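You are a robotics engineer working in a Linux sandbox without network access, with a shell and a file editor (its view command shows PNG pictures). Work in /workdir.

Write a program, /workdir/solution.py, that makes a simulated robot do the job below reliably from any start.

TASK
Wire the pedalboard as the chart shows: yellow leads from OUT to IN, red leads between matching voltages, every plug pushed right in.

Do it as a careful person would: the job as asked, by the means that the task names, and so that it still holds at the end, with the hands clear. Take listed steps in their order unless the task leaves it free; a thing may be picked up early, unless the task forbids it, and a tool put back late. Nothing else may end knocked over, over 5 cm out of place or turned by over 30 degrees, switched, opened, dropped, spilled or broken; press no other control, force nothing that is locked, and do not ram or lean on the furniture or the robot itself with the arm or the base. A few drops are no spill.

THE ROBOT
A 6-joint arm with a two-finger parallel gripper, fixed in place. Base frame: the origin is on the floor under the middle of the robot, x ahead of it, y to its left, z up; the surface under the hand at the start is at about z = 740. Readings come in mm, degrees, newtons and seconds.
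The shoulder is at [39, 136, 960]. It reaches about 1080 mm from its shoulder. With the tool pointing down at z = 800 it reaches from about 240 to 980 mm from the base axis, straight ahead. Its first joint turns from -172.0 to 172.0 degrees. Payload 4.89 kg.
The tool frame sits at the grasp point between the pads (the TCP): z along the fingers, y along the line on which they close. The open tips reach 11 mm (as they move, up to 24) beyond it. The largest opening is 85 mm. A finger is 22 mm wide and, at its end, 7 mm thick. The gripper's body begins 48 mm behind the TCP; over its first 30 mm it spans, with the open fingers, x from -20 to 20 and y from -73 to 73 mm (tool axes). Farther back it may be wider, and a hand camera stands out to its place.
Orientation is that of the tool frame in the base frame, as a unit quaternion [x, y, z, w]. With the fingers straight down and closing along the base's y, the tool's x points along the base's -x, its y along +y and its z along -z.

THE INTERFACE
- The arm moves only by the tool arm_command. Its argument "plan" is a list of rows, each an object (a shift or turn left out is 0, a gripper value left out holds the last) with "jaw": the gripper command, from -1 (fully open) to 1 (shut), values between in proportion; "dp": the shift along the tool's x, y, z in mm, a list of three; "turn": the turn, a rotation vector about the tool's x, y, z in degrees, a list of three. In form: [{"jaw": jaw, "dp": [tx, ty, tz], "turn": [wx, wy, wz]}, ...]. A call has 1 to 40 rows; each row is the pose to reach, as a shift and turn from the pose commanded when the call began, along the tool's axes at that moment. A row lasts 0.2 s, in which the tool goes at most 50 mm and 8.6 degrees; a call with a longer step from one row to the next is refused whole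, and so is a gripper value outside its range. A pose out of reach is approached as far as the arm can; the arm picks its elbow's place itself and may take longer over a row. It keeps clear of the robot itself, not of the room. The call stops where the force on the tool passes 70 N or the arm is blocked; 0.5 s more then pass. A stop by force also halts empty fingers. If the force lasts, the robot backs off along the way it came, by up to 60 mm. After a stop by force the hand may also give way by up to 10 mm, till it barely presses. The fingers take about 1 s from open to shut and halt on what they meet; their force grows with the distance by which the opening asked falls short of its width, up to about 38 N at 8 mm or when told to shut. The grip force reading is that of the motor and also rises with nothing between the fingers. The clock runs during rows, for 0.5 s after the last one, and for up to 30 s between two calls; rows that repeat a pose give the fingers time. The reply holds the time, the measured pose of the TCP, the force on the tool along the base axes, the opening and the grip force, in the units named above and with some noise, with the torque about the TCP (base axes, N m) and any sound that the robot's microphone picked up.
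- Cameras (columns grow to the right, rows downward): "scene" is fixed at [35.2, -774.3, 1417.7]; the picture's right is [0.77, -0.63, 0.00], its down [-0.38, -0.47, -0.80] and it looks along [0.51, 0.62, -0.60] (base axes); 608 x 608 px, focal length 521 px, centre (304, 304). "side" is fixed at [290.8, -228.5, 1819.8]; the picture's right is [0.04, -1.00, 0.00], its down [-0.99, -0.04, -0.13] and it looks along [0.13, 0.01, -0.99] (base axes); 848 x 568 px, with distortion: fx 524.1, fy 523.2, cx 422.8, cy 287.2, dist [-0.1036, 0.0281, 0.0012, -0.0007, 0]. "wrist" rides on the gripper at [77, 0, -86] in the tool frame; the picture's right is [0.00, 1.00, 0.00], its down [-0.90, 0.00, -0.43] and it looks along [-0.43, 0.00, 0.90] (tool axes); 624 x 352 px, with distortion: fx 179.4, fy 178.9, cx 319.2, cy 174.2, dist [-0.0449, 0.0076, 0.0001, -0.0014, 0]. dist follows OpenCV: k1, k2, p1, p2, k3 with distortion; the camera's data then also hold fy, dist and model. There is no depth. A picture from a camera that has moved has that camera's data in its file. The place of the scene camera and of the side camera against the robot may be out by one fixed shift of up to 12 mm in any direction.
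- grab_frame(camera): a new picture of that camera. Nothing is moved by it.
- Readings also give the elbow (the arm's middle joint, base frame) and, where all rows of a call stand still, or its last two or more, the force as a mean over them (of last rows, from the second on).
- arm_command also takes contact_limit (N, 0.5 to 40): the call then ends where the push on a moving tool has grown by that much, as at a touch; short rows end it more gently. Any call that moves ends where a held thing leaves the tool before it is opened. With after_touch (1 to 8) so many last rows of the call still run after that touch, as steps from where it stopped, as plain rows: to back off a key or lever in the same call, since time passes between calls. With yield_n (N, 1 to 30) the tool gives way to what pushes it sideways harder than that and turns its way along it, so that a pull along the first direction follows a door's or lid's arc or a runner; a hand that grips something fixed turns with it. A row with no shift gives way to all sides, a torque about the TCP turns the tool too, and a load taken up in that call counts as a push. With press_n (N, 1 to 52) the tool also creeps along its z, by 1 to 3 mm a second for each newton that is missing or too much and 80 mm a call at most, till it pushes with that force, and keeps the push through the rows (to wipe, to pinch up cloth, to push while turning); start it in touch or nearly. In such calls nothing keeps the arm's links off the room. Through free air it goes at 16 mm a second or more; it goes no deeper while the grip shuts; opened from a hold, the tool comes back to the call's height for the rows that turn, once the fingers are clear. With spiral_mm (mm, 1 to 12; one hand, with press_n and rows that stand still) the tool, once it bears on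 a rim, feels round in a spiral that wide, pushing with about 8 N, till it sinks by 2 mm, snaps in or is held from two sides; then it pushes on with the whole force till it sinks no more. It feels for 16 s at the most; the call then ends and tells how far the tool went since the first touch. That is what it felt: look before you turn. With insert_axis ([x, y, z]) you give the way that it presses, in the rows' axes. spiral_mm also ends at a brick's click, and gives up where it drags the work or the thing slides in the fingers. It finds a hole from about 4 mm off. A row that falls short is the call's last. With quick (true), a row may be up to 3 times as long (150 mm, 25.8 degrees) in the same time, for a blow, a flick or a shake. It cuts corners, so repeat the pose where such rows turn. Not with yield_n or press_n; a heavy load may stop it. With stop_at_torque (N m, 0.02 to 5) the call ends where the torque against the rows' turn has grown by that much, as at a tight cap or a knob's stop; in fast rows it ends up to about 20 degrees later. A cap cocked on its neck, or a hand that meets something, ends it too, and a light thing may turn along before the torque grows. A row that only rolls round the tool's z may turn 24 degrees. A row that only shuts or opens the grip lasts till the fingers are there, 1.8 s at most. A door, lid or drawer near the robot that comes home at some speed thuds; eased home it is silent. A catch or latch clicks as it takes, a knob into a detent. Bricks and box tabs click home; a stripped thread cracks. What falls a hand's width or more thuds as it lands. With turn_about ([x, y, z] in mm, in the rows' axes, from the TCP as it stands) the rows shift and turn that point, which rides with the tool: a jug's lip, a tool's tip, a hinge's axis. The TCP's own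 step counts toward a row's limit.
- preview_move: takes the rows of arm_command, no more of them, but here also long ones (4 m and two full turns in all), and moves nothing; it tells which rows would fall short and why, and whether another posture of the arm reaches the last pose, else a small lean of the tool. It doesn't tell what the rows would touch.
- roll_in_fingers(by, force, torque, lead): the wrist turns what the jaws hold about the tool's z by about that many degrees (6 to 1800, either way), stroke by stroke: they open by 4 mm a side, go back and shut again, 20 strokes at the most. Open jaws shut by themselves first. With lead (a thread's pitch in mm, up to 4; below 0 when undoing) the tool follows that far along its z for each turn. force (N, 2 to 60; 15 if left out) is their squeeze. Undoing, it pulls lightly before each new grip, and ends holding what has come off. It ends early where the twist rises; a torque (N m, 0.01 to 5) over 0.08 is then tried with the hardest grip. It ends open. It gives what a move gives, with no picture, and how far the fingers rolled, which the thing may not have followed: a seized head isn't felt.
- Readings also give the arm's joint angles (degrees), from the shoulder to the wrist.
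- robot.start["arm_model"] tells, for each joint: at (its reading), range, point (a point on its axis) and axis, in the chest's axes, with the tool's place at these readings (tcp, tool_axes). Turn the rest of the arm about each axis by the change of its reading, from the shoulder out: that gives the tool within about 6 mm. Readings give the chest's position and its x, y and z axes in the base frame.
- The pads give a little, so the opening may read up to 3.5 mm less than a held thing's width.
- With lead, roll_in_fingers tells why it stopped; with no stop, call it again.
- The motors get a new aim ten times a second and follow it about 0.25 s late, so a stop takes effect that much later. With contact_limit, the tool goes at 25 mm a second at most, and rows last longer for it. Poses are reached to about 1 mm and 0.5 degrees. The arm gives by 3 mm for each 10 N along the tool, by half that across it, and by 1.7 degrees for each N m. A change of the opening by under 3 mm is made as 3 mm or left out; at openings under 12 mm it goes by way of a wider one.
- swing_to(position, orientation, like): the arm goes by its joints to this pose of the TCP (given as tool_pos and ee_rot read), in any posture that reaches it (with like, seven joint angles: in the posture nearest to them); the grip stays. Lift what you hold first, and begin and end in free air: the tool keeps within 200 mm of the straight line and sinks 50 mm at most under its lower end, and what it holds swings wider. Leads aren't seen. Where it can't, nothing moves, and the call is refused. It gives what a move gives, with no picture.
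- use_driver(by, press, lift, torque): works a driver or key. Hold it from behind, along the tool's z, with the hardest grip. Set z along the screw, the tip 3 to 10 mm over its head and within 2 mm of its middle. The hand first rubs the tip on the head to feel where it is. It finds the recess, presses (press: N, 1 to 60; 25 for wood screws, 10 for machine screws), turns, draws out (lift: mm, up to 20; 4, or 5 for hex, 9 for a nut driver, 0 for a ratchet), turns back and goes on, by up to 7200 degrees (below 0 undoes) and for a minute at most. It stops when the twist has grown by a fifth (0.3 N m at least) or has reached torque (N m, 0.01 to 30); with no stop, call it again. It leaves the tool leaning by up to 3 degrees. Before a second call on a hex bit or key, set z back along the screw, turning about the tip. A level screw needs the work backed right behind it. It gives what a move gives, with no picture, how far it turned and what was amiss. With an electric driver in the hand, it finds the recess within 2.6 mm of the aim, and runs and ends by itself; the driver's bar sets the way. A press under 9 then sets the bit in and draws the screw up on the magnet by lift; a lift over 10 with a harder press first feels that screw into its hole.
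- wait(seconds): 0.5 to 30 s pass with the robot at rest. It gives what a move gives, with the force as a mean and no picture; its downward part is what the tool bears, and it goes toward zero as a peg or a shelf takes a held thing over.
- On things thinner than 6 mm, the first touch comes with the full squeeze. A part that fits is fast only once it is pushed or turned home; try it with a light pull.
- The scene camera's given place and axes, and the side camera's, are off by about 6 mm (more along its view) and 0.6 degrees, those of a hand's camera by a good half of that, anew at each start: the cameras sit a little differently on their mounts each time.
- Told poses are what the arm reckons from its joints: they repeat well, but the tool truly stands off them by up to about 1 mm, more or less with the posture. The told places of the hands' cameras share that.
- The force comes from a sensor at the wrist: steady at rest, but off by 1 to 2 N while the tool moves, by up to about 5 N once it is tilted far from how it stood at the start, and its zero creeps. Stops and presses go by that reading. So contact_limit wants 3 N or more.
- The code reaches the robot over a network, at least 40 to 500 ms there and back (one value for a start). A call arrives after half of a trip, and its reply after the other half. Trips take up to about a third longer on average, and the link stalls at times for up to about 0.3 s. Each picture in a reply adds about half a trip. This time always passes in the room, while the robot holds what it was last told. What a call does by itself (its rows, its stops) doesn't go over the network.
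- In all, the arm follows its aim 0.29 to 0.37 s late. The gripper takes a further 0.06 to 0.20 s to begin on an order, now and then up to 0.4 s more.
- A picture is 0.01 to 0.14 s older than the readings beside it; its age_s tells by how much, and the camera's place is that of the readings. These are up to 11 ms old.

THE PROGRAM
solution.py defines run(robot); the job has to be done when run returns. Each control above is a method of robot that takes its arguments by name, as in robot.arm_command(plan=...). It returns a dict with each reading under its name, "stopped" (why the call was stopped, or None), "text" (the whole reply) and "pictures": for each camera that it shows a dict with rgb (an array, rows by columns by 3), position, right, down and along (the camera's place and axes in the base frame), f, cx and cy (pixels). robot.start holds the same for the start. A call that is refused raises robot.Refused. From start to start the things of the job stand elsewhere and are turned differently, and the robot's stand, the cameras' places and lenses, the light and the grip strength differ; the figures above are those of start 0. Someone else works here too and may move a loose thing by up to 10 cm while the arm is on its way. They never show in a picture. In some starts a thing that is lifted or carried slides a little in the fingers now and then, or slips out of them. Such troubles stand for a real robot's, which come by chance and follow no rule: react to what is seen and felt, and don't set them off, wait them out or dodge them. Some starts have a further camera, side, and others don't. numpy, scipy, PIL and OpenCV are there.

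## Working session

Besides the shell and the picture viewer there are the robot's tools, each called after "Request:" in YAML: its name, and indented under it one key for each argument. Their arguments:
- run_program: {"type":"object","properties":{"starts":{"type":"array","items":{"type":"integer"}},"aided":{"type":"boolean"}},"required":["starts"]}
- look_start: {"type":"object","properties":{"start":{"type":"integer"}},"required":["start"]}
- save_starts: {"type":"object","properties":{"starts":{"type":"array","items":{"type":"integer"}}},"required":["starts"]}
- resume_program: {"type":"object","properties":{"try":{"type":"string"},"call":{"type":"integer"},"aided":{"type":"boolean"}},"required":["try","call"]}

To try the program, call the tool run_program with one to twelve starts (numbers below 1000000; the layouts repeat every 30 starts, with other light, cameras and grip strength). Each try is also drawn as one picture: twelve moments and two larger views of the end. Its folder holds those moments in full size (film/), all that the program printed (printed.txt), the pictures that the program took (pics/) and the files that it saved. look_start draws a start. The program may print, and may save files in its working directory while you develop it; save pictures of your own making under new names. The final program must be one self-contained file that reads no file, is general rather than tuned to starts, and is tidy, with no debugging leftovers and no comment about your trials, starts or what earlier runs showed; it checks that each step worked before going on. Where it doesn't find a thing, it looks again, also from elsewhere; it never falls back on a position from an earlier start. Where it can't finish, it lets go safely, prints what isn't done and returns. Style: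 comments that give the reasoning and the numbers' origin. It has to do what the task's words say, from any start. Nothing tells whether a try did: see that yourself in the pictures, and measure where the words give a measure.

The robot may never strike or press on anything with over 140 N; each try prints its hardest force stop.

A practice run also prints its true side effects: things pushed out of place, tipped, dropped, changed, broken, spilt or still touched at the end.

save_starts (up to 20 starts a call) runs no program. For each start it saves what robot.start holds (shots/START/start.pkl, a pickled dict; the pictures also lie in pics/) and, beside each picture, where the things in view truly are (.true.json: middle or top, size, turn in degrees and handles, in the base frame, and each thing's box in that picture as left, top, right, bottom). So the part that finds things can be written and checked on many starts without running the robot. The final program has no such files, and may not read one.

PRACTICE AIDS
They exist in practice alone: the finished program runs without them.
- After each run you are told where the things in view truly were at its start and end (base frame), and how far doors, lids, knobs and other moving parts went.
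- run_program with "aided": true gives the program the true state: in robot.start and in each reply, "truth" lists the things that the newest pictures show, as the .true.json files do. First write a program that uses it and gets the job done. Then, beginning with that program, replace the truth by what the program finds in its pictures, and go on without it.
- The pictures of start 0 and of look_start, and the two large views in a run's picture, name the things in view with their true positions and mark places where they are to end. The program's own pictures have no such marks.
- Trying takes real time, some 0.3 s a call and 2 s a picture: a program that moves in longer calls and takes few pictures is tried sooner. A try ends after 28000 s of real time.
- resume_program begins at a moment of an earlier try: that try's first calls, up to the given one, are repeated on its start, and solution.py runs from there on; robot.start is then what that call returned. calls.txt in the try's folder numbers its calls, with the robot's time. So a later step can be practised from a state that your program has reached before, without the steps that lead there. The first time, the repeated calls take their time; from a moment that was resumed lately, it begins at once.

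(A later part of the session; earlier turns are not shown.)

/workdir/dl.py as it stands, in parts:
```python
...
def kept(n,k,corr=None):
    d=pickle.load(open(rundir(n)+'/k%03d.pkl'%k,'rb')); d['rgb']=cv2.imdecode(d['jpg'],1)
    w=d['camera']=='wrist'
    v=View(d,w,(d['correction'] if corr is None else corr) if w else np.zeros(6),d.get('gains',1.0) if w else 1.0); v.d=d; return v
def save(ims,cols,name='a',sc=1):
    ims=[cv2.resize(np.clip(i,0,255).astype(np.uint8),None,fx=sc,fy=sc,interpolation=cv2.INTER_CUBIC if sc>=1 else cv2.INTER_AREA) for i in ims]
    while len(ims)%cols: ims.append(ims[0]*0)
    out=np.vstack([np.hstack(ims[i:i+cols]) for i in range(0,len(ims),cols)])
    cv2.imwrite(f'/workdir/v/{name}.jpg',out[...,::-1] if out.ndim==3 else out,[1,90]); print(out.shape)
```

```bash
cd /workdir && ls && cat build.sh && cat src/00_head.py src/10_board.py
```

```text
__pycache__
boards.pkl
build.sh
cam.py
d_force.py
d_survey.py
dl.py
lib0.py
m.py
m2.py
m3.py
m4.py
mont.py
pics
runs
shots
solution.py
src
start0
t1.py
t2.py
t3.py
v
#!/bin/bash
# build.sh [driver]  : dev build ; build.sh final : without DEV lines
cd /workdir
if [ "$1" = final ]; then cat src/[0-9]*.py | grep -v '# DEV$' > solution.py
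else cat src/[0-9]*.py src/dev.py $1 > solution.py; fi
python3 -m py_compile solution.py
"""Wire the pedalboard: three yellow patch leads and four red power leads.

Lengths are in mm and angles in degrees. Board coordinates have their origin in the middle of the
pedals' row of sockets, u to the right along that row, v to the back and the third axis up.
"""
import itertools
from dataclasses import dataclass

import cv2
import numpy as np
from scipy.optimize import least_squares
from scipy.spatial.transform import Rotation

UP = np.array([0.0, 0.0, 1.0])

# ---------------------------------------------------------------------------------------------
# The things. Sizes are measured in calibrated pictures of the hand camera.
# ---------------------------------------------------------------------------------------------
TABLE_Z = 740.0
BOARD_HEIGHT = 65.5             # table to the tops of the pedals and of the battery pack
PLATE_HEIGHT = 14.0             # the black plate under them
PEDALS = {'ECHO': -158.4, 'TREMOLO': -52.8, 'DRIVE': 52.8, 'FUZZ': 158.4}     # u of each middle
OUTLETS = {'18V': -90.0, '15V': -30.0, '12V': 30.0, '9V': 90.0}
OUTLET_V = 77.0
SOCKETS = {f'{pedal} {name}': (u + du, 0.0) for pedal, u in PEDALS.items()
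           for name, du in (('OUT', -30.0), ('DC', 0.0), ('IN', 30.0))}
SOCKETS.update({name: (u, OUTLET_V) for name, u in OUTLETS.items()})

# What the chart shows.
PATCHES = [('ECHO IN', 'TREMOLO OUT'), ('TREMOLO IN', 'DRIVE OUT'), ('DRIVE IN', 'FUZZ OUT')]
FEEDS = [('9V', 'FUZZ DC'), ('15V', 'TREMOLO DC'), ('18V', 'DRIVE DC'), ('12V', 'ECHO DC')]

CHART_HALF_WIDTH, CHART_LENGTH, CHART_LEAN = 210.0, 297.0, 30.0      # an A3 card, leaning back

RGB = {'blue': (40, 85, 180), 'orange': (225, 120, 35), 'green': (60, 145, 55),
       'red': (190, 35, 35), 'grey': (175, 178, 182), 'black': (45, 45, 48),
       'wood': (190, 165, 120), 'white': (200, 198, 192)}
PEDAL_COLOURS = ('blue', 'orange', 'green', 'red')


@dataclass(frozen=True)
class Kind:
    """A kind of lead. Each plug is a metal pin, a coloured barrel and a black boot, in a line."""
    colour: str
    radius: float
    barrel: float
    pin: float
    boot: float
    cord: float


YELLOW = Kind('yellow', 7.0, 30.0, 30.0, 10.0, 185.0)
RED = Kind('red', 6.0, 26.0, 10.0, 10.0, 290.0)


def unit(v):
    v = np.asarray(v, float)
    return v / np.maximum(np.linalg.norm(v, axis=-1, keepdims=True), 1e-9)


def heading(azimuth):
    """The level direction at this angle from the base's x."""
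    a = np.radians(azimuth)
    return np.stack([np.cos(a), np.sin(a), np.zeros_like(a)], -1)


def azimuth_of(v):
    return np.degrees(np.arctan2(v[..., 1], v[..., 0]))


def wrap(angle):
    return (angle + 180.0) % 360.0 - 180.0


def axes(z, x):
    """The right-handed frame with this z, and its x as near as can be to the one given."""
    z = unit(z)
    x = unit(x - np.sum(x * z, -1, keepdims=True) * z)
    return np.stack([x, np.cross(z, x), z], -1)


def grid(*ranges):
    return np.array(list(itertools.product(*ranges)), float)


class Frame:
    """An upright frame (the board's or the chart's); facing is the azimuth of its v."""

    def __init__(self, origin, facing):
        self.origin, self.facing = np.array(origin, float), float(facing)
        self.u, self.v = heading(facing - 90.0), heading(facing)
        self.rot = np.stack([self.u, self.v, UP], 1)

    def to_base(self, points):
        return np.asarray(points, float) @ self.rot.T + self.origin

    def to_local(self, points):
        return (np.asarray(points, float) - self.origin) @ self.rot

    def socket(self, name):
        return self.to_base([*SOCKETS[name], 0.0])


# ---------------------------------------------------------------------------------------------
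# Pictures, and finding the board and the chart in them.
# ---------------------------------------------------------------------------------------------
class View:
    """A picture with its camera. correction: a shift and a turn of the camera in its own axes."""

    def __init__(self, picture, on_hand, correction=np.zeros(6), gains=1.0):
        self.rgb = np.asarray(picture['rgb'], np.float32)
        self.on_hand, self.gains = on_hand, gains
        self.focal = np.array([picture['f'], picture.get('fy', picture['f'])])
        self.centre = np.array([picture['cx'], picture['cy']])
        self.dist = picture.get('dist', np.zeros(5))
        self.told_position = np.array(picture['position'], float)
        told = np.stack([picture['right'], picture['down'], picture['along']], 1)
        self.told_rot = Rotation.from_matrix(told).as_matrix()
        self.cache = {}
        self.correct(correction)

    def correct(self, correction):
        self.position = self.told_position + self.told_rot @ correction[:3]
        self.rot = self.told_rot @ Rotation.from_rotvec(correction[3:], degrees=True).as_matrix()

    def project(self, points):
        """Pixels of points in the base frame; far outside the picture if they are behind it."""
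        local = (np.asarray(points) - self.position) @ self.rot
        depth = np.maximum(local[..., 2], 1.0)
        x, y = local[..., 0] / depth, local[..., 1] / depth
        k1, k2, p1, p2, k3 = self.dist
        r2 = np.minimum(x * x + y * y, 6.0)
        gain = 1 + r2 * (k1 + r2 * (k2 + r2 * k3))
        xd = x * gain + 2 * p1 * x * y + p2 * (r2 + 2 * x * x)
        yd = y * gain + p1 * (r2 + 2 * y * y) + 2 * p2 * x * y
        return np.stack([xd, yd], -1) * self.focal + self.centre

    def shows(self, pixels):
        """Which pixels are in the picture, and not in the wedge that the fingers fill."""
        col, row = pixels[..., 0], pixels[..., 1]
        height, width = self.rgb.shape[:2]
        inside = (col > 1) & (col < width - 2) & (row > 1) & (row < height - 2)
        if self.on_hand:
            inside &= (row < 196) | (np.abs(col - self.centre[0]) > 105 + 1.2 * (row - 196))
        return inside


def sample(image, pixels):
    """Bilinear values of an image at pixels given in an array of any shape."""
    flat = np.clip(pixels.reshape(-1, 2), -9, 9999).astype(np.float32)
    count, width = len(flat), min(max(len(flat), 1), 4096)      # remap wants sides under 32767
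    flat = np.pad(flat, ((0, -count % width), (0, 0))).reshape(-1, width, 2)
    values = cv2.remap(image, flat, None, cv2.INTER_LINEAR, borderMode=cv2.BORDER_REPLICATE)
    return values.reshape((-1,) + image.shape[2:])[:count].reshape(pixels.shape[:-1] + image.shape[2:])


def tints(rgb):
    """Two opponent colours and a little of the brightness: hardly changed by light or glare."""
    r, g, b = np.moveaxis(np.asarray(rgb, np.float32), -1, 0)
    total = r + g + b + 60
    return np.stack([(r - g) / total, (g - b) / total, 0.15 * np.log(total)], -1)


def board_pattern():
    """Points on and round the board, and their colours."""
    spots = []
    for u, colour in zip(PEDALS.values(), PEDAL_COLOURS):
        spots += [((u + du, v, 0), colour) for du in (-34, 0, 34) for v in (-92, -60, -32, 8)]
    spots += [((u, v, 0), 'grey') for u in (-120, -60, 0, 60, 120) for v in (52, 85)]
    plate = PLATE_HEIGHT - BOARD_HEIGHT
    spots += [((u, v, plate), 'black') for u in (-200, -170, 170, 200) for v in (65, 90)]
    spots += [((u, v, -BOARD_HEIGHT), 'wood') for u, v in
              [(-260, 80), (260, 80), (-190, 125), (-190, -135), (0, -135), (190, -135)]]
    return np.array([p for p, _ in spots], float), tints([RGB[c] for _, c in spots])


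def chart_pattern():
    """Points on the chart, given across it and up its slope, and their colours."""
    spots = []
    for u, colour in zip((-141, -47, 47, 141), PEDAL_COLOURS):
        spots += [((u + du, s), colour) for du in (-30, 0, 30) for s in (68, 100, 136)]
    spots += [((u, s), 'white') for u in (-198, 198) for s in (20, 100, 180, 240)]
    spots += [((u, s), 'white') for u in (-140, -47, 47, 140) for s in (35, 185)]
    lean = np.radians(CHART_LEAN)
    points = [(u, s * np.sin(lean), s * np.cos(lean)) for (u, s), _ in spots]
    return np.array(points), tints([RGB[c] for _, c in spots])


def pattern_match(views, pattern, poses, z, blur):
    """How well the pattern fits at each pose (x, y, facing): correlations, summed over views."""
    points, wanted = pattern
    u, v = heading(poses[:, 2] - 90.0), heading(poses[:, 2])
    places = points[:, :1] * u[:, None] + points[:, 1:2] * v[:, None]
    places[..., :2] += poses[:, None, :2]
    places[..., 2] = z + points[:, 2]
    total = np.zeros(len(poses))
    for view in views:
        distance = np.linalg.norm(places[len(poses) // 2].mean(0) - view.position)
        image = tints(cv2.GaussianBlur(view.rgb, (0, 0), max(0.7, blur * view.focal[0] / distance)))
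        pixels = view.project(places)
        weight = view.shows(pixels)[..., None].astype(np.float32)
        count = weight.sum(1, keepdims=True) + 1e-6
        seen = sample(image, pixels)
        seen = (seen - (seen * weight).sum(1, keepdims=True) / count) * weight
        model = (wanted - (wanted * weight).sum(1, keepdims=True) / count) * weight
        scale = np.sqrt(((seen ** 2).sum((1, 2)) + 0.3) * (wanted.var(0).sum() * len(wanted)))
        total += (seen * model).sum((1, 2)) / scale
    return total


def find_pattern(views, pattern, z, xs, ys, facings):
    """The best pose of a pattern in a coarse grid of poses, refined twice; and how well it fits."""
    poses = grid(xs, ys, facings)
    step = np.array([xs[1] - xs[0], ys[1] - ys[0], facings[1] - facings[0]], float)
    for _ in range(3):
        parts = np.array_split(poses, 1 + len(poses) // 4000)
        scores = np.concatenate([pattern_match(views, pattern, part, z, max(step[0] / 4, 2.0))
                                 for part in parts])
        best = poses[np.argmax(scores)]
        step = step / 3
        poses = best + grid(*[range(-3, 4)] * 3) * step
    quality = max(pattern_match([view], pattern, best[None], z, 2.0)[0] for view in views)
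    return Frame([best[0], best[1], z], best[2]), quality


def find_board(views):
    """Searches all of the table that the arm can work on."""
    return find_pattern(views, board_pattern(), TABLE_Z + BOARD_HEIGHT, np.arange(380, 921, 24),
                        np.arange(-560, 441, 24), np.arange(-40, 41, 10))


def find_chart(views, board):
    """The chart stands somewhere behind the board."""
    x, y = board.origin[:2]
    return find_pattern(views, chart_pattern(), TABLE_Z, np.arange(x + 70, x + 480, 24),
                        np.arange(y - 500, y + 400, 24), np.arange(-40, 41, 10))


def spot_sockets(view, board, names, reach):
    """Pixels of the open sockets within reach (mm) of their expected places: {name: pixel}.

    The surroundings of each socket are redrawn as if seen from above, where it is a dark disc
    (in a bright ring, if it is a jack) that a template finds to a fraction of a pixel.
    """
    cell, half = 0.5, 14
    span = half + int(reach / cell)
    steps = np.arange(-span, span + 1) * cell
    across, along = np.meshgrid(steps, steps)
    radius = np.hypot(across, along)[span - half:span + half + 1, span - half:span + half + 1]
    template = np.clip((radius - 3.3) / 2 + 0.5, 0, 1).astype(np.float32)
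    grey = view.rgb.max(-1)
    found = {}
    for name in names:
        middle = board.socket(name)
        sight = unit(view.position - middle)
        pixels = view.project(middle + across[..., None] * board.u + along[..., None] * board.v)
        if sight[2] < 0.55 or not view.shows(pixels).all():      # too slanted, or hidden
            continue
        match = cv2.matchTemplate(sample(grey, pixels), template, cv2.TM_CCOEFF_NORMED)
        row, col = np.unravel_index(np.argmax(match), match.shape)
        if match[row, col] < 0.6 or min(row, col) < 1 or max(row, col) > len(match) - 2:
            continue
        offset = []
        for index, (a, b, c) in ((col, match[row, col - 1:col + 2]), (row, match[row - 1:row + 2, col])):
            offset.append((index + 0.5 * (a - c) / min(a - 2 * b + c, -1e-6) + half - span) * cell)
        found[name] = view.project(middle + offset[0] * board.u + offset[1] * board.v)
    return found


def calibrate(views, board):
    """The board's pose and the hand camera's mounting error together, from the sockets in views.

    Returns the board, the camera's correction, the number of sightings and their median misfit.
    """
    guess = np.concatenate([board.origin, [board.facing], np.zeros(6)])
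    prior = np.array([3.0, 3.0, 3.0, 0.5, 0.5, 0.5]) / 0.3      # its usual size, per pixel of noise
    for reach in (11, 5, 3):
        sightings = [spot_sockets(view, board, SOCKETS, reach) for view in views]

        def misfit(values):
            frame, errors = Frame(values[:3], values[3]), [values[4:] / prior]
            for view, found in zip(views, sightings):
                view.correct(values[4:])
                if found:
                    places = np.array([frame.socket(name) for name in found])
                    errors.append((view.project(places) - list(found.values())).ravel())
            return np.concatenate(errors)

        guess = least_squares(misfit, guess, loss='soft_l1', f_scale=0.5).x
        errors = np.abs(misfit(guess)[6:])
        board = Frame(guess[:3], guess[3])
    return board, guess[4:], len(errors) // 2, np.median(errors) if len(errors) else np.inf
```

```bash
cd /workdir && cat src/20_plugs.py src/30_model.py
```

```text
# ---------------------------------------------------------------------------------------------
# Finding plugs.
# ---------------------------------------------------------------------------------------------
@dataclass(eq=False)
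class Plug:
    """middle is the middle of the barrel, axis points to the pin."""
    kind: Kind
    middle: np.ndarray
    axis: np.ndarray
    quality: float = 1.0

    @property
    def face(self):
        return self.middle + self.kind.barrel / 2 * self.axis

    @property
    def tip(self):
        return self.face + self.kind.pin * self.axis

    @property
    def tail(self):
        return self.middle - (self.kind.barrel / 2 + self.kind.boot) * self.axis

    def to_base(self, pose):
        return Plug(self.kind, pose[0] + pose[1] @ self.middle, pose[1] @ self.axis, self.quality)

    def to_tool(self, pose):
        return Plug(self.kind, (self.middle - pose[0]) @ pose[1], self.axis @ pose[1], self.quality)


def white_balance(views, board):
    """Gains that take a camera's colour cast off, judged by the bare table round the board."""
    spots = board.to_base(grid(np.arange(-380, 381, 20), np.arange(-130, 180, 20), [-BOARD_HEIGHT]))
    spots = spots[box_distance(board.to_local(spots), (0, 0, -BOARD_HEIGHT), (240, 130, 1)) > 0]
    colours = []
    for view in views:
        pixels = view.project(spots)
        colours.append(sample(view.rgb, pixels[view.shows(pixels)]))
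    colours = np.concatenate(colours) + 1.0
    wood = np.median(colours / colours[:, 1:2], 0)
    return (np.array(RGB['wood']) / RGB['wood'][1] / wood).astype(np.float32)


def ramp(values, low, high):
    return np.clip((values - low) / (high - low), 0, 1)


def colour_map(view, kind):
    """For each pixel: how much it has the lead's colour, and how much the boot's (both 0 to 1).

    Ratios are used, so that shade doesn't matter. Each ramp runs from what the table or the
    orange pedal give to what the lead gives.
    """
    if kind not in view.cache:
        r, g, b = np.moveaxis(view.rgb * view.gains, -1, 0)
        bright = np.maximum(np.maximum(r, g), b)
        scale = bright + 12
        if kind is YELLOW:
            colour = ramp((np.minimum(r, g) - b) / scale, 0.30, 0.54) * ramp(g / (r + 1), 0.62, 0.72)
        else:
            colour = ramp((r - np.maximum(g, b)) / scale, 0.22, 0.55) * ramp((g - b) / scale, 0.32, 0.22)
        around = cv2.GaussianBlur(cv2.dilate(bright, np.ones((9, 9))), (0, 0), 3)
        dark = ramp(bright / (around + 1), 0.7, 0.35) * (1 - colour)
        view.cache[kind] = np.stack([colour, dark], -1).astype(np.float32)
    return view.cache[kind]


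def plug_quality(views, kind, middles, directions):
    """How much like a plug the pictures look at these poses: about 1 for a real one.

    The barrel has to be coloured and the strips beside it and past its ends not, and the boot
    and the cord's start have to be where they belong.
    """
    half, r = kind.barrel / 2, kind.radius
    barrel = grid(np.linspace(-half + 3, half - 3, 5), (-0.55 * r, 0, 0.55 * r))
    sides = grid(np.linspace(-half + 2, half - 2, 4), (-r - 2.5, r + 2.5))
    ends = grid((-half - 5, half + 5), (-0.7 * r, 0, 0.7 * r))
    boot = grid((-half - 5, -half - 7.5), (0,))
    cord = grid((-half - kind.boot - 3, -half - kind.boot - 6), (0,))
    spots = np.concatenate([barrel, sides, ends, boot, cord])
    splits = np.cumsum([len(barrel), len(sides), len(ends), len(boot)])
    total, count, worst = 0.0, 0, 9.0
    for view in views:
        across = unit(np.cross(directions, middles - view.position))
        pixels = view.project(middles[..., None, :] + spots[:, :1] * directions[..., None, :]
                              + spots[:, 1:] * across[..., None, :])
        inner, beside, past, black, thin = (part.mean(-2) for part in
                                            np.split(sample(colour_map(view, kind), pixels), splits, -2))
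        score = (0.7 * (inner[..., 0] - beside[..., 0] - 0.7 * past[..., 0])
                 + inner[..., 0] * (0.2 * black[..., 1] + 0.15 * thin[..., 0]))
        shown = view.shows(pixels[..., :len(barrel), :]).all(-1)
        total, count = total + score * shown, count + shown
        worst = np.minimum(worst, np.where(shown, score, 9.0))
    return np.where(count >= min(len(views), 2), 0.7 * total / np.maximum(count, 1) + 0.3 * worst, 0.0)


def pixel_rays(view, pixels):
    """Unit rays through pixels, in the base frame."""
    matrix = np.array([[view.focal[0], 0, view.centre[0]], [0, view.focal[1], view.centre[1]], [0, 0, 1]])
    flat = cv2.undistortPoints(pixels.reshape(-1, 1, 2).astype(float), matrix, np.asarray(view.dist))[:, 0]
    return unit(np.column_stack([flat, np.ones(len(flat))])) @ view.rot.T


def outline_misfit(plug, view, rays, seen):
    """The barrel and the boot, drawn with soft edges along these rays, less what is seen there."""
    kind, offset = plug.kind, plug.middle - view.position
    cosine = rays @ plug.axis
    sine = np.sqrt(np.maximum(1 - cosine ** 2, 0.02))
    aside = np.abs(np.cross(rays, plug.axis) @ offset) / sine       # from the axis to each ray
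    along = (cosine * (rays @ offset) - offset @ plug.axis) / sine ** 2
    soft = 2.5 * np.linalg.norm(offset) / view.focal[0]             # edges are 2.5 pixels wide

    def cylinder(middle, half, radius):
        bulge = np.sqrt(np.maximum(radius ** 2 - aside ** 2, 0)) * np.abs(cosine)
        past_end = (np.abs(along - middle) - half) * sine - bulge
        return ramp(radius - aside, -soft / 2, soft / 2) * ramp(-past_end, -soft / 2, soft / 2)

    barrel = cylinder(0.0, kind.barrel / 2, kind.radius)
    boot = cylinder(-(kind.barrel + kind.boot) / 2, kind.boot / 2, 0.55 * kind.radius) * (1 - barrel)
    return np.concatenate([barrel - seen[:, 0], 0.4 * (boot - seen[:, 1])])


def fit_plug(views, plug, moves, turns, stiffness=0.02):
    """Fits a plug to its outline, moving it only along the moves and turning it toward the turns."""
    kind, data = plug.kind, []
    for view in views:
        ends = view.project(np.array([plug.face, plug.tail]))
        reach = (kind.radius + 5) * view.focal[0] / np.linalg.norm(plug.middle - view.position) * 1.3
        low, high = (ends.min(0) - reach).astype(int), (ends.max(0) + reach).astype(int)
        if view.shows(view.project(plug.middle)) and (high - low).max() < 250:
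            pixels = np.stack(np.meshgrid(*map(np.arange, low, high)), -1).reshape(-1, 2).astype(float)
            pixels = pixels[(segment_distance(pixels, *ends) < reach) & view.shows(pixels)]
            data.append((view, pixel_rays(view, pixels), sample(colour_map(view, kind), pixels)))
    if not data:
        return Plug(kind, plug.middle, plug.axis, 0.0)

    def posed(values):      # a turn is counted as mm at 20 mm from the middle
        return Plug(kind, plug.middle + values[:len(moves)] @ moves,
                    unit(plug.axis + values[len(moves):] @ turns / 20.0))

    def misfit(values):
        return np.concatenate([outline_misfit(posed(values), *d) for d in data] + [stiffness * values])

    fitted = posed(least_squares(lambda x: misfit(x - 10), np.full(len(moves) + len(turns), 10.0),
                                 diff_step=0.01, xtol=1e-3, ftol=1e-4, max_nfev=20).x - 10)
    fitted.quality = float(plug_quality(views, kind, fitted.middle, fitted.axis))
    return fitted


def fit_free(views, plug):
    across = axes(plug.axis, np.array([0.6, 0.48, 0.64])).T[:2]
    return fit_plug(views, plug, np.eye(3), across)


def fit_lying(views, plug):
    return fit_plug(views, plug, np.eye(3)[:2], unit(np.cross(plug.axis, UP))[None])


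def blob_response(views, kind, points):
    """How much there is a blob of the colour, as thick as a barrel, at each point in all views."""
    response, count = np.full(len(points), 9.0), 0
    for view in views:
        pixels = view.project(points)
        shown = view.shows(pixels)
        if shown.any():
            size = kind.radius * view.focal[0] / np.median(np.linalg.norm(points[shown] - view.position, axis=1))
            colour = colour_map(view, kind)[..., 0]
            blobs = cv2.GaussianBlur(colour, (0, 0), 0.8 * size) - cv2.GaussianBlur(colour, (0, 0), 3 * size)
            response = np.where(shown, np.minimum(response, sample(blobs, pixels)), response)
            count = count + shown
    return np.where(count >= min(len(views), 2), response, 0.0)


def find_plugs(views, kind, points, lying, most=12):
    """The plugs whose barrels are near any of the points, the clearest first.

    If they are taken to be lying on the table, one view will do; otherwise it takes two.
    """
    if lying:
        directions, nudges = heading(np.arange(0.0, 360.0, 10.0)), grid(*[(-4, -2, 0, 2, 4)] * 2, (0,))
    else:
        index = np.arange(240) + 0.5        # evenly over the sphere, on a golden-angle spiral
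        height = 1 - index / 120
        directions = heading(137.508 * index) * np.sqrt(1 - height ** 2)[:, None] + height[:, None] * UP
        nudges = np.concatenate([np.zeros((1, 3)), 3.5 * np.eye(3), -3.5 * np.eye(3)])
    response = blob_response(views, kind, points)
    points, response = points[response > 0.2], response[response > 0.2]
    plugs = []
    for _ in range(3 * most):
        if not len(points) or len(plugs) >= most:
            break
        peak = points[np.argmax(response)]
        middles, tried = np.broadcast_arrays((peak + nudges)[:, None], directions[None])
        scores = plug_quality(views, kind, middles, tried)
        best = np.unravel_index(np.argmax(scores), scores.shape)
        spent = np.linalg.norm(points - peak, axis=1) < 11
        if scores[best] > 0.35:
            plug = (fit_lying if lying else fit_free)(views, Plug(kind, middles[best], tried[best]))
            if plug.quality > 0.5 and all(np.linalg.norm(plug.middle - p.middle) > 10 for p in plugs):
                plugs.append(plug)
                spent |= segment_distance(points, plug.face, plug.tail) < kind.radius + 3
        points, response = points[~spent], response[~spent]
    return sorted(plugs, key=lambda p: -p.quality)


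def box_points(low, high, step):
    ranges = [np.arange(a, b + 0.1, step) for a, b in zip(low, high)]
    return np.stack(np.meshgrid(*ranges, indexing='ij'), -1).reshape(-1, 3)


# ---------------------------------------------------------------------------------------------
# The arm and the room as shapes, to plan with. Poses are (position, rotation matrix), also stacked.
# ---------------------------------------------------------------------------------------------
# Link lengths, from the joint axes in robot.start['arm_model'].
SHOULDER = np.array([60.0, 0.0, 960.0])
UPPER_ARM, FOREARM, FOREARM_SIDE, WRIST_SIDE, WRIST_LINK, HAND = 425.0, 392.0, 7.0, 134.0, 100.0, 242.0

TIP = 24.0                      # the nearly shut fingers reach this far past the TCP
PAD = 11.0                      # half of a finger's width
OPEN = 85.0
CAMERA = np.array([77.0, 0.0, -86.0])
TOOL_DOWN = np.diag([1.0, -1.0, -1.0])


def hand_rotation(azimuth, pitch, tilt=0.0):
    """The camera on the side azimuth; the fingers swung from straight down toward it by pitch."""
    angles = np.stack(np.broadcast_arrays(azimuth, tilt, -np.asarray(pitch, float)), -1)
    return Rotation.from_euler('ZXY', angles, degrees=True).as_matrix() @ TOOL_DOWN


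class Posture:
    """The arm's elbow-up posture for tool poses, and whether it can take them with room to spare."""

    def __init__(self, position, rot):
        z = rot[..., 2]
        self.wrist = position - HAND * z
        reach = self.wrist - SHOULDER
        radius = np.maximum(np.hypot(reach[..., 0], reach[..., 1]), WRIST_SIDE + 1)
        self.pan = azimuth_of(reach) - np.degrees(np.arcsin(WRIST_SIDE / radius))
        out, side = heading(self.pan), heading(self.pan + 90.0)
        link = unit(np.cross(z, side))
        self.roll = np.degrees(np.arctan2(np.sum(np.cross(-link, rot[..., 0]) * z, -1),
                                          np.sum(-link * rot[..., 0], -1)))
        self.knuckle = self.wrist - WRIST_LINK * link
        self.forearm_end = self.knuckle - (WRIST_SIDE - FOREARM_SIDE) * side
        ahead, above = np.sum((self.knuckle - SHOULDER) * out, -1), self.knuckle[..., 2] - SHOULDER[2]
        self.span = span = np.hypot(ahead, above)
        cosine = (UPPER_ARM ** 2 + span ** 2 - FOREARM ** 2) / (2 * UPPER_ARM * span)
        rise = np.arctan2(above, ahead) + np.arccos(np.clip(cosine, -1, 1))
        self.elbow = (SHOULDER + FOREARM_SIDE * side
                      + UPPER_ARM * (np.cos(rise)[..., None] * out + np.sin(rise)[..., None] * UP))
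        # Folded tighter than 185 mm the wrist meets the shoulder; 817 mm is the stretched arm.
        self.possible = ((span > 185) & (span < 800) & (ahead > 120) & (np.abs(self.roll) < 171)
                         & (np.abs(np.sum(z * side, -1)) < 0.94))

    def balls(self):
        """Centres and radii of balls round the wrist's housings and the forearm."""
        forearm = self.elbow - self.forearm_end
        centres = [self.knuckle, (self.knuckle + self.forearm_end) / 2, (self.knuckle + self.wrist) / 2]
        centres += [self.forearm_end + share * forearm for share in (0.0, 0.2, 0.45)]
        return np.stack(centres, -2), np.array([62.0, 48.0, 48.0, 62.0, 45.0, 45.0])


def hand_balls(opening):
    """Balls (x, y, z, radius) that make up the hand in the tool frame; the first 24 are the pads."""
    tip = TIP - 13.0 * (max(opening - 10.0, 0.0) / 75.0) ** 2       # the fingers move on an arc
    gap = opening / 2
    balls = [(x, s * (gap + 3.5), tip - back, 3.5)
             for s in (-1, 1) for x in (-7.5, 0, 7.5) for back in (3.5, 11, 19, 27)]
    for s in (-1, 1):
        for x in (-1, 1):
            balls += [(5 * x, s * (gap + 8), tip - 38, 8), (6 * x, s * (gap + 14), tip - 52, 13),
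                      (7 * x, s * (0.3 * opening + 32), -45, 13),
                      (5 * x, s * (0.12 * opening + 47), -66, 15)]
        balls += [(0, 22 * s, -66, 20), (-47, 7 * s, -103, 19), (-47, 7 * s, -122, 19)]   # palm, box
    balls += [(0, 0, z, 40) for z in (-105, -130, -160, -195)] + [(0, 0, -242, 50), (0, 0, -265, 48)]
    balls += [(82, 0, -97, 21), (64, 0, -117, 12), (48, 0, -134, 12)]                 # camera, stalk
    return np.array(balls, float)


def segment_distance(points, start, end):
    along = end - start
    share = np.clip((points - start) @ along / (along @ along + 1e-9), 0, 1)
    return np.linalg.norm(points - start - share[..., None] * along, axis=-1)


def box_distance(points, middle, half):
    out = np.abs(points - middle) - half
    return np.linalg.norm(np.maximum(out, 0), axis=-1) + np.minimum(out.max(-1), 0)


class Room:
    """What the arm has to keep clear of."""

    def __init__(self, board, chart):
        self.board, self.chart = board, chart
        self.seated = {}        # socket name: the kind of plug that is home in it

    def board_distance(self, points):
        local = self.board.to_local(points)
        distance = box_distance(local, (0, -3, PLATE_HEIGHT - BOARD_HEIGHT - 10), (214, 107, 10))
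        distance = np.minimum(distance, box_distance(local, (0, 68, -30), (130, 25, 30)))
        # The pedals are alike and symmetric, so fold them all onto one half of one.
        local[..., 0] = np.abs(np.abs(np.abs(local[..., 0]) - 105.6) - 52.8)
        distance = np.minimum(distance, box_distance(local, (0, -42.5, -30), (44, 58, 30)))
        distance = np.minimum(distance, box_distance(local, (16, -49, 5), (3, 3, 5)) - 5.5)    # knob
        return np.minimum(distance, box_distance(local, (0, -90, 7), (1, 1, 7)) - 7.5)   # footswitch

    def chart_distance(self, points):
        """To the wedge that the chart fills, and to the wall, which is no nearer than its foot."""
        u, v, z = np.moveaxis(self.chart.to_local(points), -1, 0)
        lean = np.radians(CHART_LEAN)
        out = np.stack([np.abs(u) - CHART_HALF_WIDTH, z * np.sin(lean) - v * np.cos(lean),
                        z - CHART_LENGTH * np.cos(lean)], -1)
        wedge = np.linalg.norm(np.maximum(out, 0), axis=-1) + np.minimum(out.max(-1), 0)
        foot = self.chart.to_base([[s * CHART_HALF_WIDTH, 185.0, 0] for s in (-1, 1)])
        return np.minimum(wedge - 8.0, foot[:, 0].max() - points[..., 0])     # 8: its pose's error

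    def distance(self, points, loose=(), skip=None):
        """To the nearest hard thing above the table, with the loose plugs given."""
        distance = np.minimum(self.board_distance(points), self.chart_distance(points))
        for name, kind in self.seated.items():
            if name != skip:
                foot = self.board.socket(name)
                distance = np.minimum(distance, segment_distance(
                    points, foot, foot + (kind.barrel + 3) * UP) - kind.radius)
        for plug in loose:
            distance = np.minimum(distance, segment_distance(points, plug.tip, plug.tail) - plug.kind.radius)
        return distance

    def arch_distance(self, points):
        """To the stiff yellow cords, which stand as arches over their sockets. They give way."""
        distance = np.full(points.shape[:-1], 999.0)
        local = self.board.to_local(points)
        for left, right in PATCHES:
            if left in self.seated and right in self.seated:
                middle = (SOCKETS[left][0] + SOCKETS[right][0]) / 2
                distance = np.minimum(distance, box_distance(local, (middle, 0, 80), (26, 6, 45)))
        return distance

    def clearance(self, position, rot, opening, loose=(), skip=None):
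        """For each pose: how far the pads, and how far the rest of the arm, keep off; and whether
        the arm can take it. The pads may come down to the table, so they aren't held against it."""
        balls = hand_balls(opening)
        posture = Posture(position, rot)
        arm_centres, arm_radii = posture.balls()
        centres = position[..., None, :] + balls[:, :3] @ np.swapaxes(rot, -1, -2)
        centres = np.concatenate([centres, arm_centres], -2)
        radii = np.concatenate([balls[:, 3], arm_radii])
        gaps = self.distance(centres, loose, skip) - radii
        over_table = centres[..., 2] - TABLE_Z - radii
        pads = np.minimum(gaps[..., :24], np.where(over_table[..., :24] > 0, 99.0, -1.0)).min(-1)
        rest = np.minimum(gaps, over_table)[..., 24:].min(-1)
        return pads, rest, posture.possible

    def arch_clearance(self, position, rot, opening):
        balls = hand_balls(opening)
        centres = position[..., None, :] + balls[:, :3] @ np.swapaxes(rot, -1, -2)
        return (self.arch_distance(centres) - balls[:, 3]).min(-1)


def hand_angles(position, rot):
    """hand_rotation's angles, the azimuth in the turn that the last joint's stops allow."""
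    azimuth, tilt, pitch = Rotation.from_matrix(rot @ TOOL_DOWN).as_euler('ZXY', degrees=True)
    posture = Posture(position, rot)
    natural = posture.pan + 180.0 - posture.roll
    return np.array([natural + wrap(azimuth - natural), -pitch, tilt])


def interpolate(poses, step=45.0, turn=8.0):
    """Poses along straight legs through those given (the first left out), each a row's worth."""
    positions, rots = [], []
    for (p0, r0), (p1, r1) in zip(poses, poses[1:]):
        a0, a1 = hand_angles(p0, r0), hand_angles(p1, r1)
        count = int(np.ceil(max(np.linalg.norm(p1 - p0) / step, np.linalg.norm(a1 - a0) / turn, 0.1)))
        while True:
            shares = np.arange(count + 1)[:, None] / count
            leg = hand_rotation(*(a0 + shares * (a1 - a0)).T)
            turns = Rotation.from_matrix(np.swapaxes(leg[:-1], 1, 2) @ leg[1:]).magnitude()
            if np.degrees(turns.max()) <= turn + 0.2:
                break
            count += 1
        positions.append((p0 + shares * (p1 - p0))[1:])
        rots.append(leg[1:])
    return np.concatenate(positions), np.concatenate(rots)


def viewpoint(target, distance, azimuth, pitch, tilt=0.0):
    """The pose from which the hand camera sees the target a little clear of the fingertips."""
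    rot = hand_rotation(azimuth, pitch, tilt)
    sight = np.array([-np.sin(np.radians(12.0)), 0.0, np.cos(np.radians(12.0))])
    return target - rot @ (CAMERA + distance * sight), rot


def grasp_pose(plug, side, angle, depth):
    """The hand on a plug: its z at angle to the plug's axis, leaning out to side, camera outmost.

    One corner of each pad passes the axis by depth (on the table that can be the radius at most).
    The other corner is the lowest part of the hand once the plug is upright, so it stays a few
    mm behind the barrel's face.
    """
    sine, cosine = np.sin(np.radians(angle)), np.cos(np.radians(angle))
    z, x = cosine * plug.axis - sine * side, sine * plug.axis + cosine * side
    spare = min(plug.kind.barrel - 23.0, 5.0)
    corner = plug.face - min(2 * PAD * sine + spare, plug.kind.barrel - 5.0) * plug.axis - depth * side
    return corner - TIP * z + PAD * x, axes(z, x)


def upright_pose(held, face, azimuth):
    """The pose that holds a plug pin down with its face at a point, the hand leaning to azimuth."""
    rot = hand_rotation(azimuth, -np.degrees(np.arctan2(held.axis[0], held.axis[2])))
    return face - rot @ held.face, rot


def shifted(pose, by):
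    return pose[0] + by, pose[1]
```

```bash
cd /workdir && cat src/40_arm.py src/dev.py d_force.py dl.py mont.py; ls runs
```

```text
# ---------------------------------------------------------------------------------------------
# The robot.
# ---------------------------------------------------------------------------------------------
class Setback(Exception):
    """A step didn't work; whoever catches this looks again and makes a new plan."""


class Arm:
    """Absolute poses on top of the robot's relative rows. pose is the one last commanded."""

    def __init__(self, robot):
        self.robot = robot
        self.reading = robot.start
        self.pose = self.measured
        self.opening = OPEN
        self.correction, self.gains = np.zeros(6), 1.0      # of the hand camera

    @property
    def measured(self):
        return (np.array(self.reading['tool_pos'], float),
                Rotation.from_quat(self.reading['ee_rot']).as_matrix())

    @property
    def force(self):
        return np.array(self.reading.get('mean force', self.reading['ft_force']), float)

    @property
    def width(self):
        return self.reading['gripper_width']

    def rows(self, positions, rots):
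        position, rot = self.pose
        turns = Rotation.from_matrix(rot.T @ rots).as_rotvec(degrees=True)
        return [{'dp': shift.tolist(), 'turn': turn.tolist(), 'jaw': 1.0 - 2.0 * self.opening / OPEN}
                for shift, turn in zip((positions - position) @ rot, turns)]

    def command(self, positions, rots, **options):
        """One call. True if it ran through all of its rows."""
        self.reading = self.robot.arm_command(plan=self.rows(positions, rots), **options)
        trace(self, len(positions), options)  # DEV
        whole = not self.reading['stopped'] and 'out of reach' not in self.reading['text']
        self.pose = (positions[-1], rots[-1]) if whole and 'press_n' not in options else self.measured
        return whole

    def move(self, *poses, step=45.0, turn=8.0, settle=0, **options):
        """Straight legs through the poses. True if the arm got there without a stop."""
        positions, rots = interpolate([self.pose, *poses], step, turn)
        order = np.concatenate([np.arange(len(positions)), np.full(settle, len(positions) - 1)])
        while len(order):
            # A call takes 40 rows, and a row's turn is ambiguous from half a turn on.
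            turned = Rotation.from_matrix(self.pose[1].T @ rots[order[:40]]).magnitude() > np.radians(170)
            count = np.argmax(turned) if turned.any() else 40
            if not self.command(positions[order[:count]], rots[order[:count]], **options):
                return False
            order = order[count:]
        return True

    def shift(self, by, **options):
        return self.move((self.pose[0] + by, self.pose[1]), **options)

    def grip(self, opening):
        self.opening = opening
        self.shift(np.zeros(3), settle=1)

    def look(self, camera='wrist'):
        picture = self.robot.grab_frame(camera=camera)['pictures'][camera]
        view = View(picture, True, self.correction, self.gains) if camera == 'wrist' else View(picture, False)
        keep(self, picture, camera)  # DEV
        return view


import pickle as _pk, time as _tm
_KEPT=[0]; _T=[_tm.time(),_tm.process_time()]
_LOG=[None]
def log(*a):
    if _LOG[0] is None: _LOG[0]=open('log.txt','a',buffering=1)
    print(*a,file=_LOG[0])
_STD=('time','tool_pos','ee_rot','ft_force','torque','gripper_width','gripper_force','joint angles','elbow','chest position','chest axes',"joints allow a turn about the tool's z of",'mean force')
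def trace(arm,n,options):
    L=arm.reading; extra=[l[:150] for l in L['text'].split('\n') if l.split(':')[0] not in _STD]
    o={k:(np.round(v,2).tolist() if not isinstance(v,bool) else v) for k,v in options.items() if k!='insert_axis'}
    now=[_tm.time(),_tm.process_time()]
    log('   t%.0f (%.1f/%.1f) %dr'%(L['time'],now[0]-_T[0],now[1]-_T[1],n),o or '','p',L['tool_pos'],'F',arm.force.round(1).tolist(),'w',L['gripper_width'],extra or '')
    _T[:]=now
def keep(arm,picture,camera):
    _KEPT[0]+=1
    d={k:v for k,v in picture.items() if k!='rgb'}
    d['jpg']=cv2.imencode('.png',picture['rgb'])[1]
    d.update(camera=camera,correction=arm.correction,gains=arm.gains,tool=arm.measured,width=arm.width,time=arm.reading['time'])
    _pk.dump(d,open('k%03d.pkl'%_KEPT[0],'wb')); log('   k%03d'%_KEPT[0],camera)

def run(robot):
    arm=Arm(robot)
    V=[View(p,c=='wrist') for c,p in robot.start['pictures'].items()]
    board,q=find_board(V); chart,_=find_chart(V,board); room=Room(board,chart)
    f=board.facing
    def go(pose):
        arm.move(pose,settle=1); return arm.look()
    views=[go(viewpoint(board.to_base([u,v,0]),d,f+az,p)) for (u,v),d,az,p in [((0,20),230,180,10),((70,10),190,115,25),((0,10),175,180,-25),((-70,10),190,245,25)]]
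    board,arm.correction,n,e=calibrate(views,board); room.board=board; arm.gains=white_balance(views,board); f=board.facing
    _pk.dump((board.origin,board.facing,arm.correction,chart.origin,chart.facing),open('cal.pkl','wb'))
    for kind,u,az,sock,lean in ((RED,-330,265,'18V',120),(YELLOW,310,95,'DRIVE IN',180)):
        arm.shift(UP*80)
        v=go(viewpoint(board.to_base([u,0,-60]),240,f+az,12))
        P=find_plugs([v],kind,board.to_base(box_points((u-110,-150,kind.radius-65.5),(u+110,150,kind.radius-65.5),2)),True)
        best=None
        for p in P:
            pose=grasp_pose(p,UP,42,kind.radius-0.7); a,b,ok=room.clearance(*pose,28,[q for q in P if q is not p])
            sc=min(a,8)+min(b,10)+10*p.quality-100*(not ok)
            if best is None or sc>best[0]: best=sc,p
        plug=best[1]; arm.opening=28
        pose=grasp_pose(plug,UP,42,kind.radius-0.7)
        arm.move(shifted(pose,UP*120),shifted(pose,UP*45),settle=1); v=arm.look()
        plug=find_plugs([v],kind,plug.middle+box_points((-6,-6,0),(6,6,0),2),True,1)[0]
        pose=grasp_pose(plug,UP,42,kind.radius-0.7); held=plug.to_tool(pose)
        arm.move(shifted(pose,UP*15),pose,step=30); arm.grip(0); arm.look()
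        arm.shift(UP*300)
        S=board.socket(sock)
        arm.move(upright_pose(held,S+UP*230,f+lean),upright_pose(held,S+UP*(kind.pin+5),f+lean),settle=2); arm.look()
        F0=arm.force; T0=np.array(arm.reading['torque'])
        for dep in ([2,4,6,8,10,12,14,16,18,20,22] if kind is RED else [3,8,16,20,23,25,27,29,31,33,35,37,39,41]):
            arm.move(upright_pose(held,S+UP*(kind.pin-dep),f+lean),settle=2)
            tip=held.to_base(arm.measured)
            log('DEP',kind.colour,dep,'tip',(tip.tip-S).round(1),'F',(arm.force-F0).round(1),'ax',np.degrees(tip.axis[:2]).round(1),'snap' in arm.reading['text'],arm.width)
            if 'snap' in arm.reading['text']: break
        arm.look()
        arm.move(upright_pose(held,S,f+lean),settle=2); log('DEP back',(arm.force-F0).round(1))
        arm.grip(24); arm.look(); arm.shift(-arm.pose[1][:,2]*30+UP*20); arm.look(); arm.shift(UP*80)
    print('.')
import glob,pickle,sys
exec(''.join(open(f).read() for f in sorted(glob.glob('/workdir/src/[0-9]*.py'))))
def log(*a): print(*a)
def rundir(n):
    n=str(n).split('_'); return glob.glob('/workdir/runs/%03d_start%s'%(int(n[0]),n[1] if len(n)>1 else '*'))[0]
def kept(n,k,corr=None):
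    d=pickle.load(open(rundir(n)+'/k%03d.pkl'%k,'rb')); d['rgb']=cv2.imdecode(d['jpg'],1)
    w=d['camera']=='wrist'
    v=View(d,w,(d['correction'] if corr is None else corr) if w else np.zeros(6),d.get('gains',1.0) if w else 1.0); v.d=d; return v
def save(ims,cols,name='a',sc=1):
    ims=[cv2.resize(np.clip(i,0,255).astype(np.uint8),None,fx=sc,fy=sc,interpolation=cv2.INTER_CUBIC if sc>=1 else cv2.INTER_AREA) for i in ims]
    while len(ims)%cols: ims.append(ims[0]*0)
    out=np.vstack([np.hstack(ims[i:i+cols]) for i in range(0,len(ims),cols)])
    cv2.imwrite(f'/workdir/v/{name}.jpg',out[...,::-1] if out.ndim==3 else out,[1,90]); print(out.shape)
import sys,glob,cv2,numpy as np
# usage: mont.py rundir cam cols scale crop(x0,y0,x1,y1 or -) [indices slice or list]
d,cam,cols,sc,crop=sys.argv[1:6]
d=glob.glob(f'runs/{d}_*')[0] if not d.startswith('runs') else d
fs=sorted(glob.glob(f'{d}/pics/*_{cam}.png'),key=lambda f:int(f.split('/')[-1].split('_')[0]))
if len(sys.argv)>6:
    a=sys.argv[6]
    fs=eval(f'fs[{a}]') if ':' in a else [fs[int(i)] for i in a.split(',')]
ims=[]
for f in fs:
    im=cv2.imread(f)
    if crop!='-':
        x0,y0,x1,y1=map(int,crop.split(',')); im=im[y0:y1,x0:x1]
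    im=cv2.resize(im,None,fx=float(sc),fy=float(sc),interpolation=cv2.INTER_CUBIC if float(sc)>=1 else cv2.INTER_AREA)
    cv2.putText(im,f.split('/')[-1].split('_')[0],(3,14),0,0.5,(0,255,255),1); ims.append(im)
cols=int(cols)
while len(ims)%cols: ims.append(ims[0]*0)
out=np.vstack([np.hstack(ims[i:i+cols]) for i in range(0,len(ims),cols)])
cv2.imwrite(f'v/{cam}.jpg',out,[1,90]); print(out.shape)
003_start0
004_start0
005_start0
006_start0
007_start0
007_start16
007_start26
007_start5
008_start13
008_start2
008_start25
```

```bash
cd /workdir && ls runs/008_start2 && cat runs/008_start2/log.txt | cut -c1-200 | tail -12 && python3 - <<'E'
exec(open('dl.py').read())
ims=[]
for r in ('8_2','8_13','8_25'):
    for k in (5,6):
        ims.append(kept(r,k).rgb)
save(ims,2,'a',1)
E
```

```text
cal.pkl
calls.txt
film
film.png
k001.pkl
k002.pkl
k003.pkl
k004.pkl
k005.pkl
k006.pkl
log.txt
pics
printed.txt
solution.py
   k001 wrist
   t7 (2.6/0.0) 10r  p [795.4, -293.6, 880.4] F [-0.5, -0.3, 0.5] w 85.2 
   k002 wrist
   t10 (3.2/0.0) 12r  p [761.0, -154.9, 900.1] F [-0.4, -0.6, 1.2] w 85.2 
   k003 wrist
   t14 (2.5/0.0) 12r  p [790.1, -14.4, 880.2] F [0.0, 0.3, -0.4] w 85.2 
   k004 wrist
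   t15 (3.0/0.3) 2r  p [790.1, -14.6, 960.1] F [0.0, 1.3, -0.3] w 85.2 
   t18 (1.1/0.0) 7r  p [733.2, 231.1, 885.2] F [0.2, 0.1, -0.3] w 85.2 
   k005 wrist
   t20 (2.3/0.1) 8r  p [704.4, 123.1, 809.7] F [-0.9, -0.5, 0.6] w 27.6 
   k006 wrist
(1056, 1248, 3)
```

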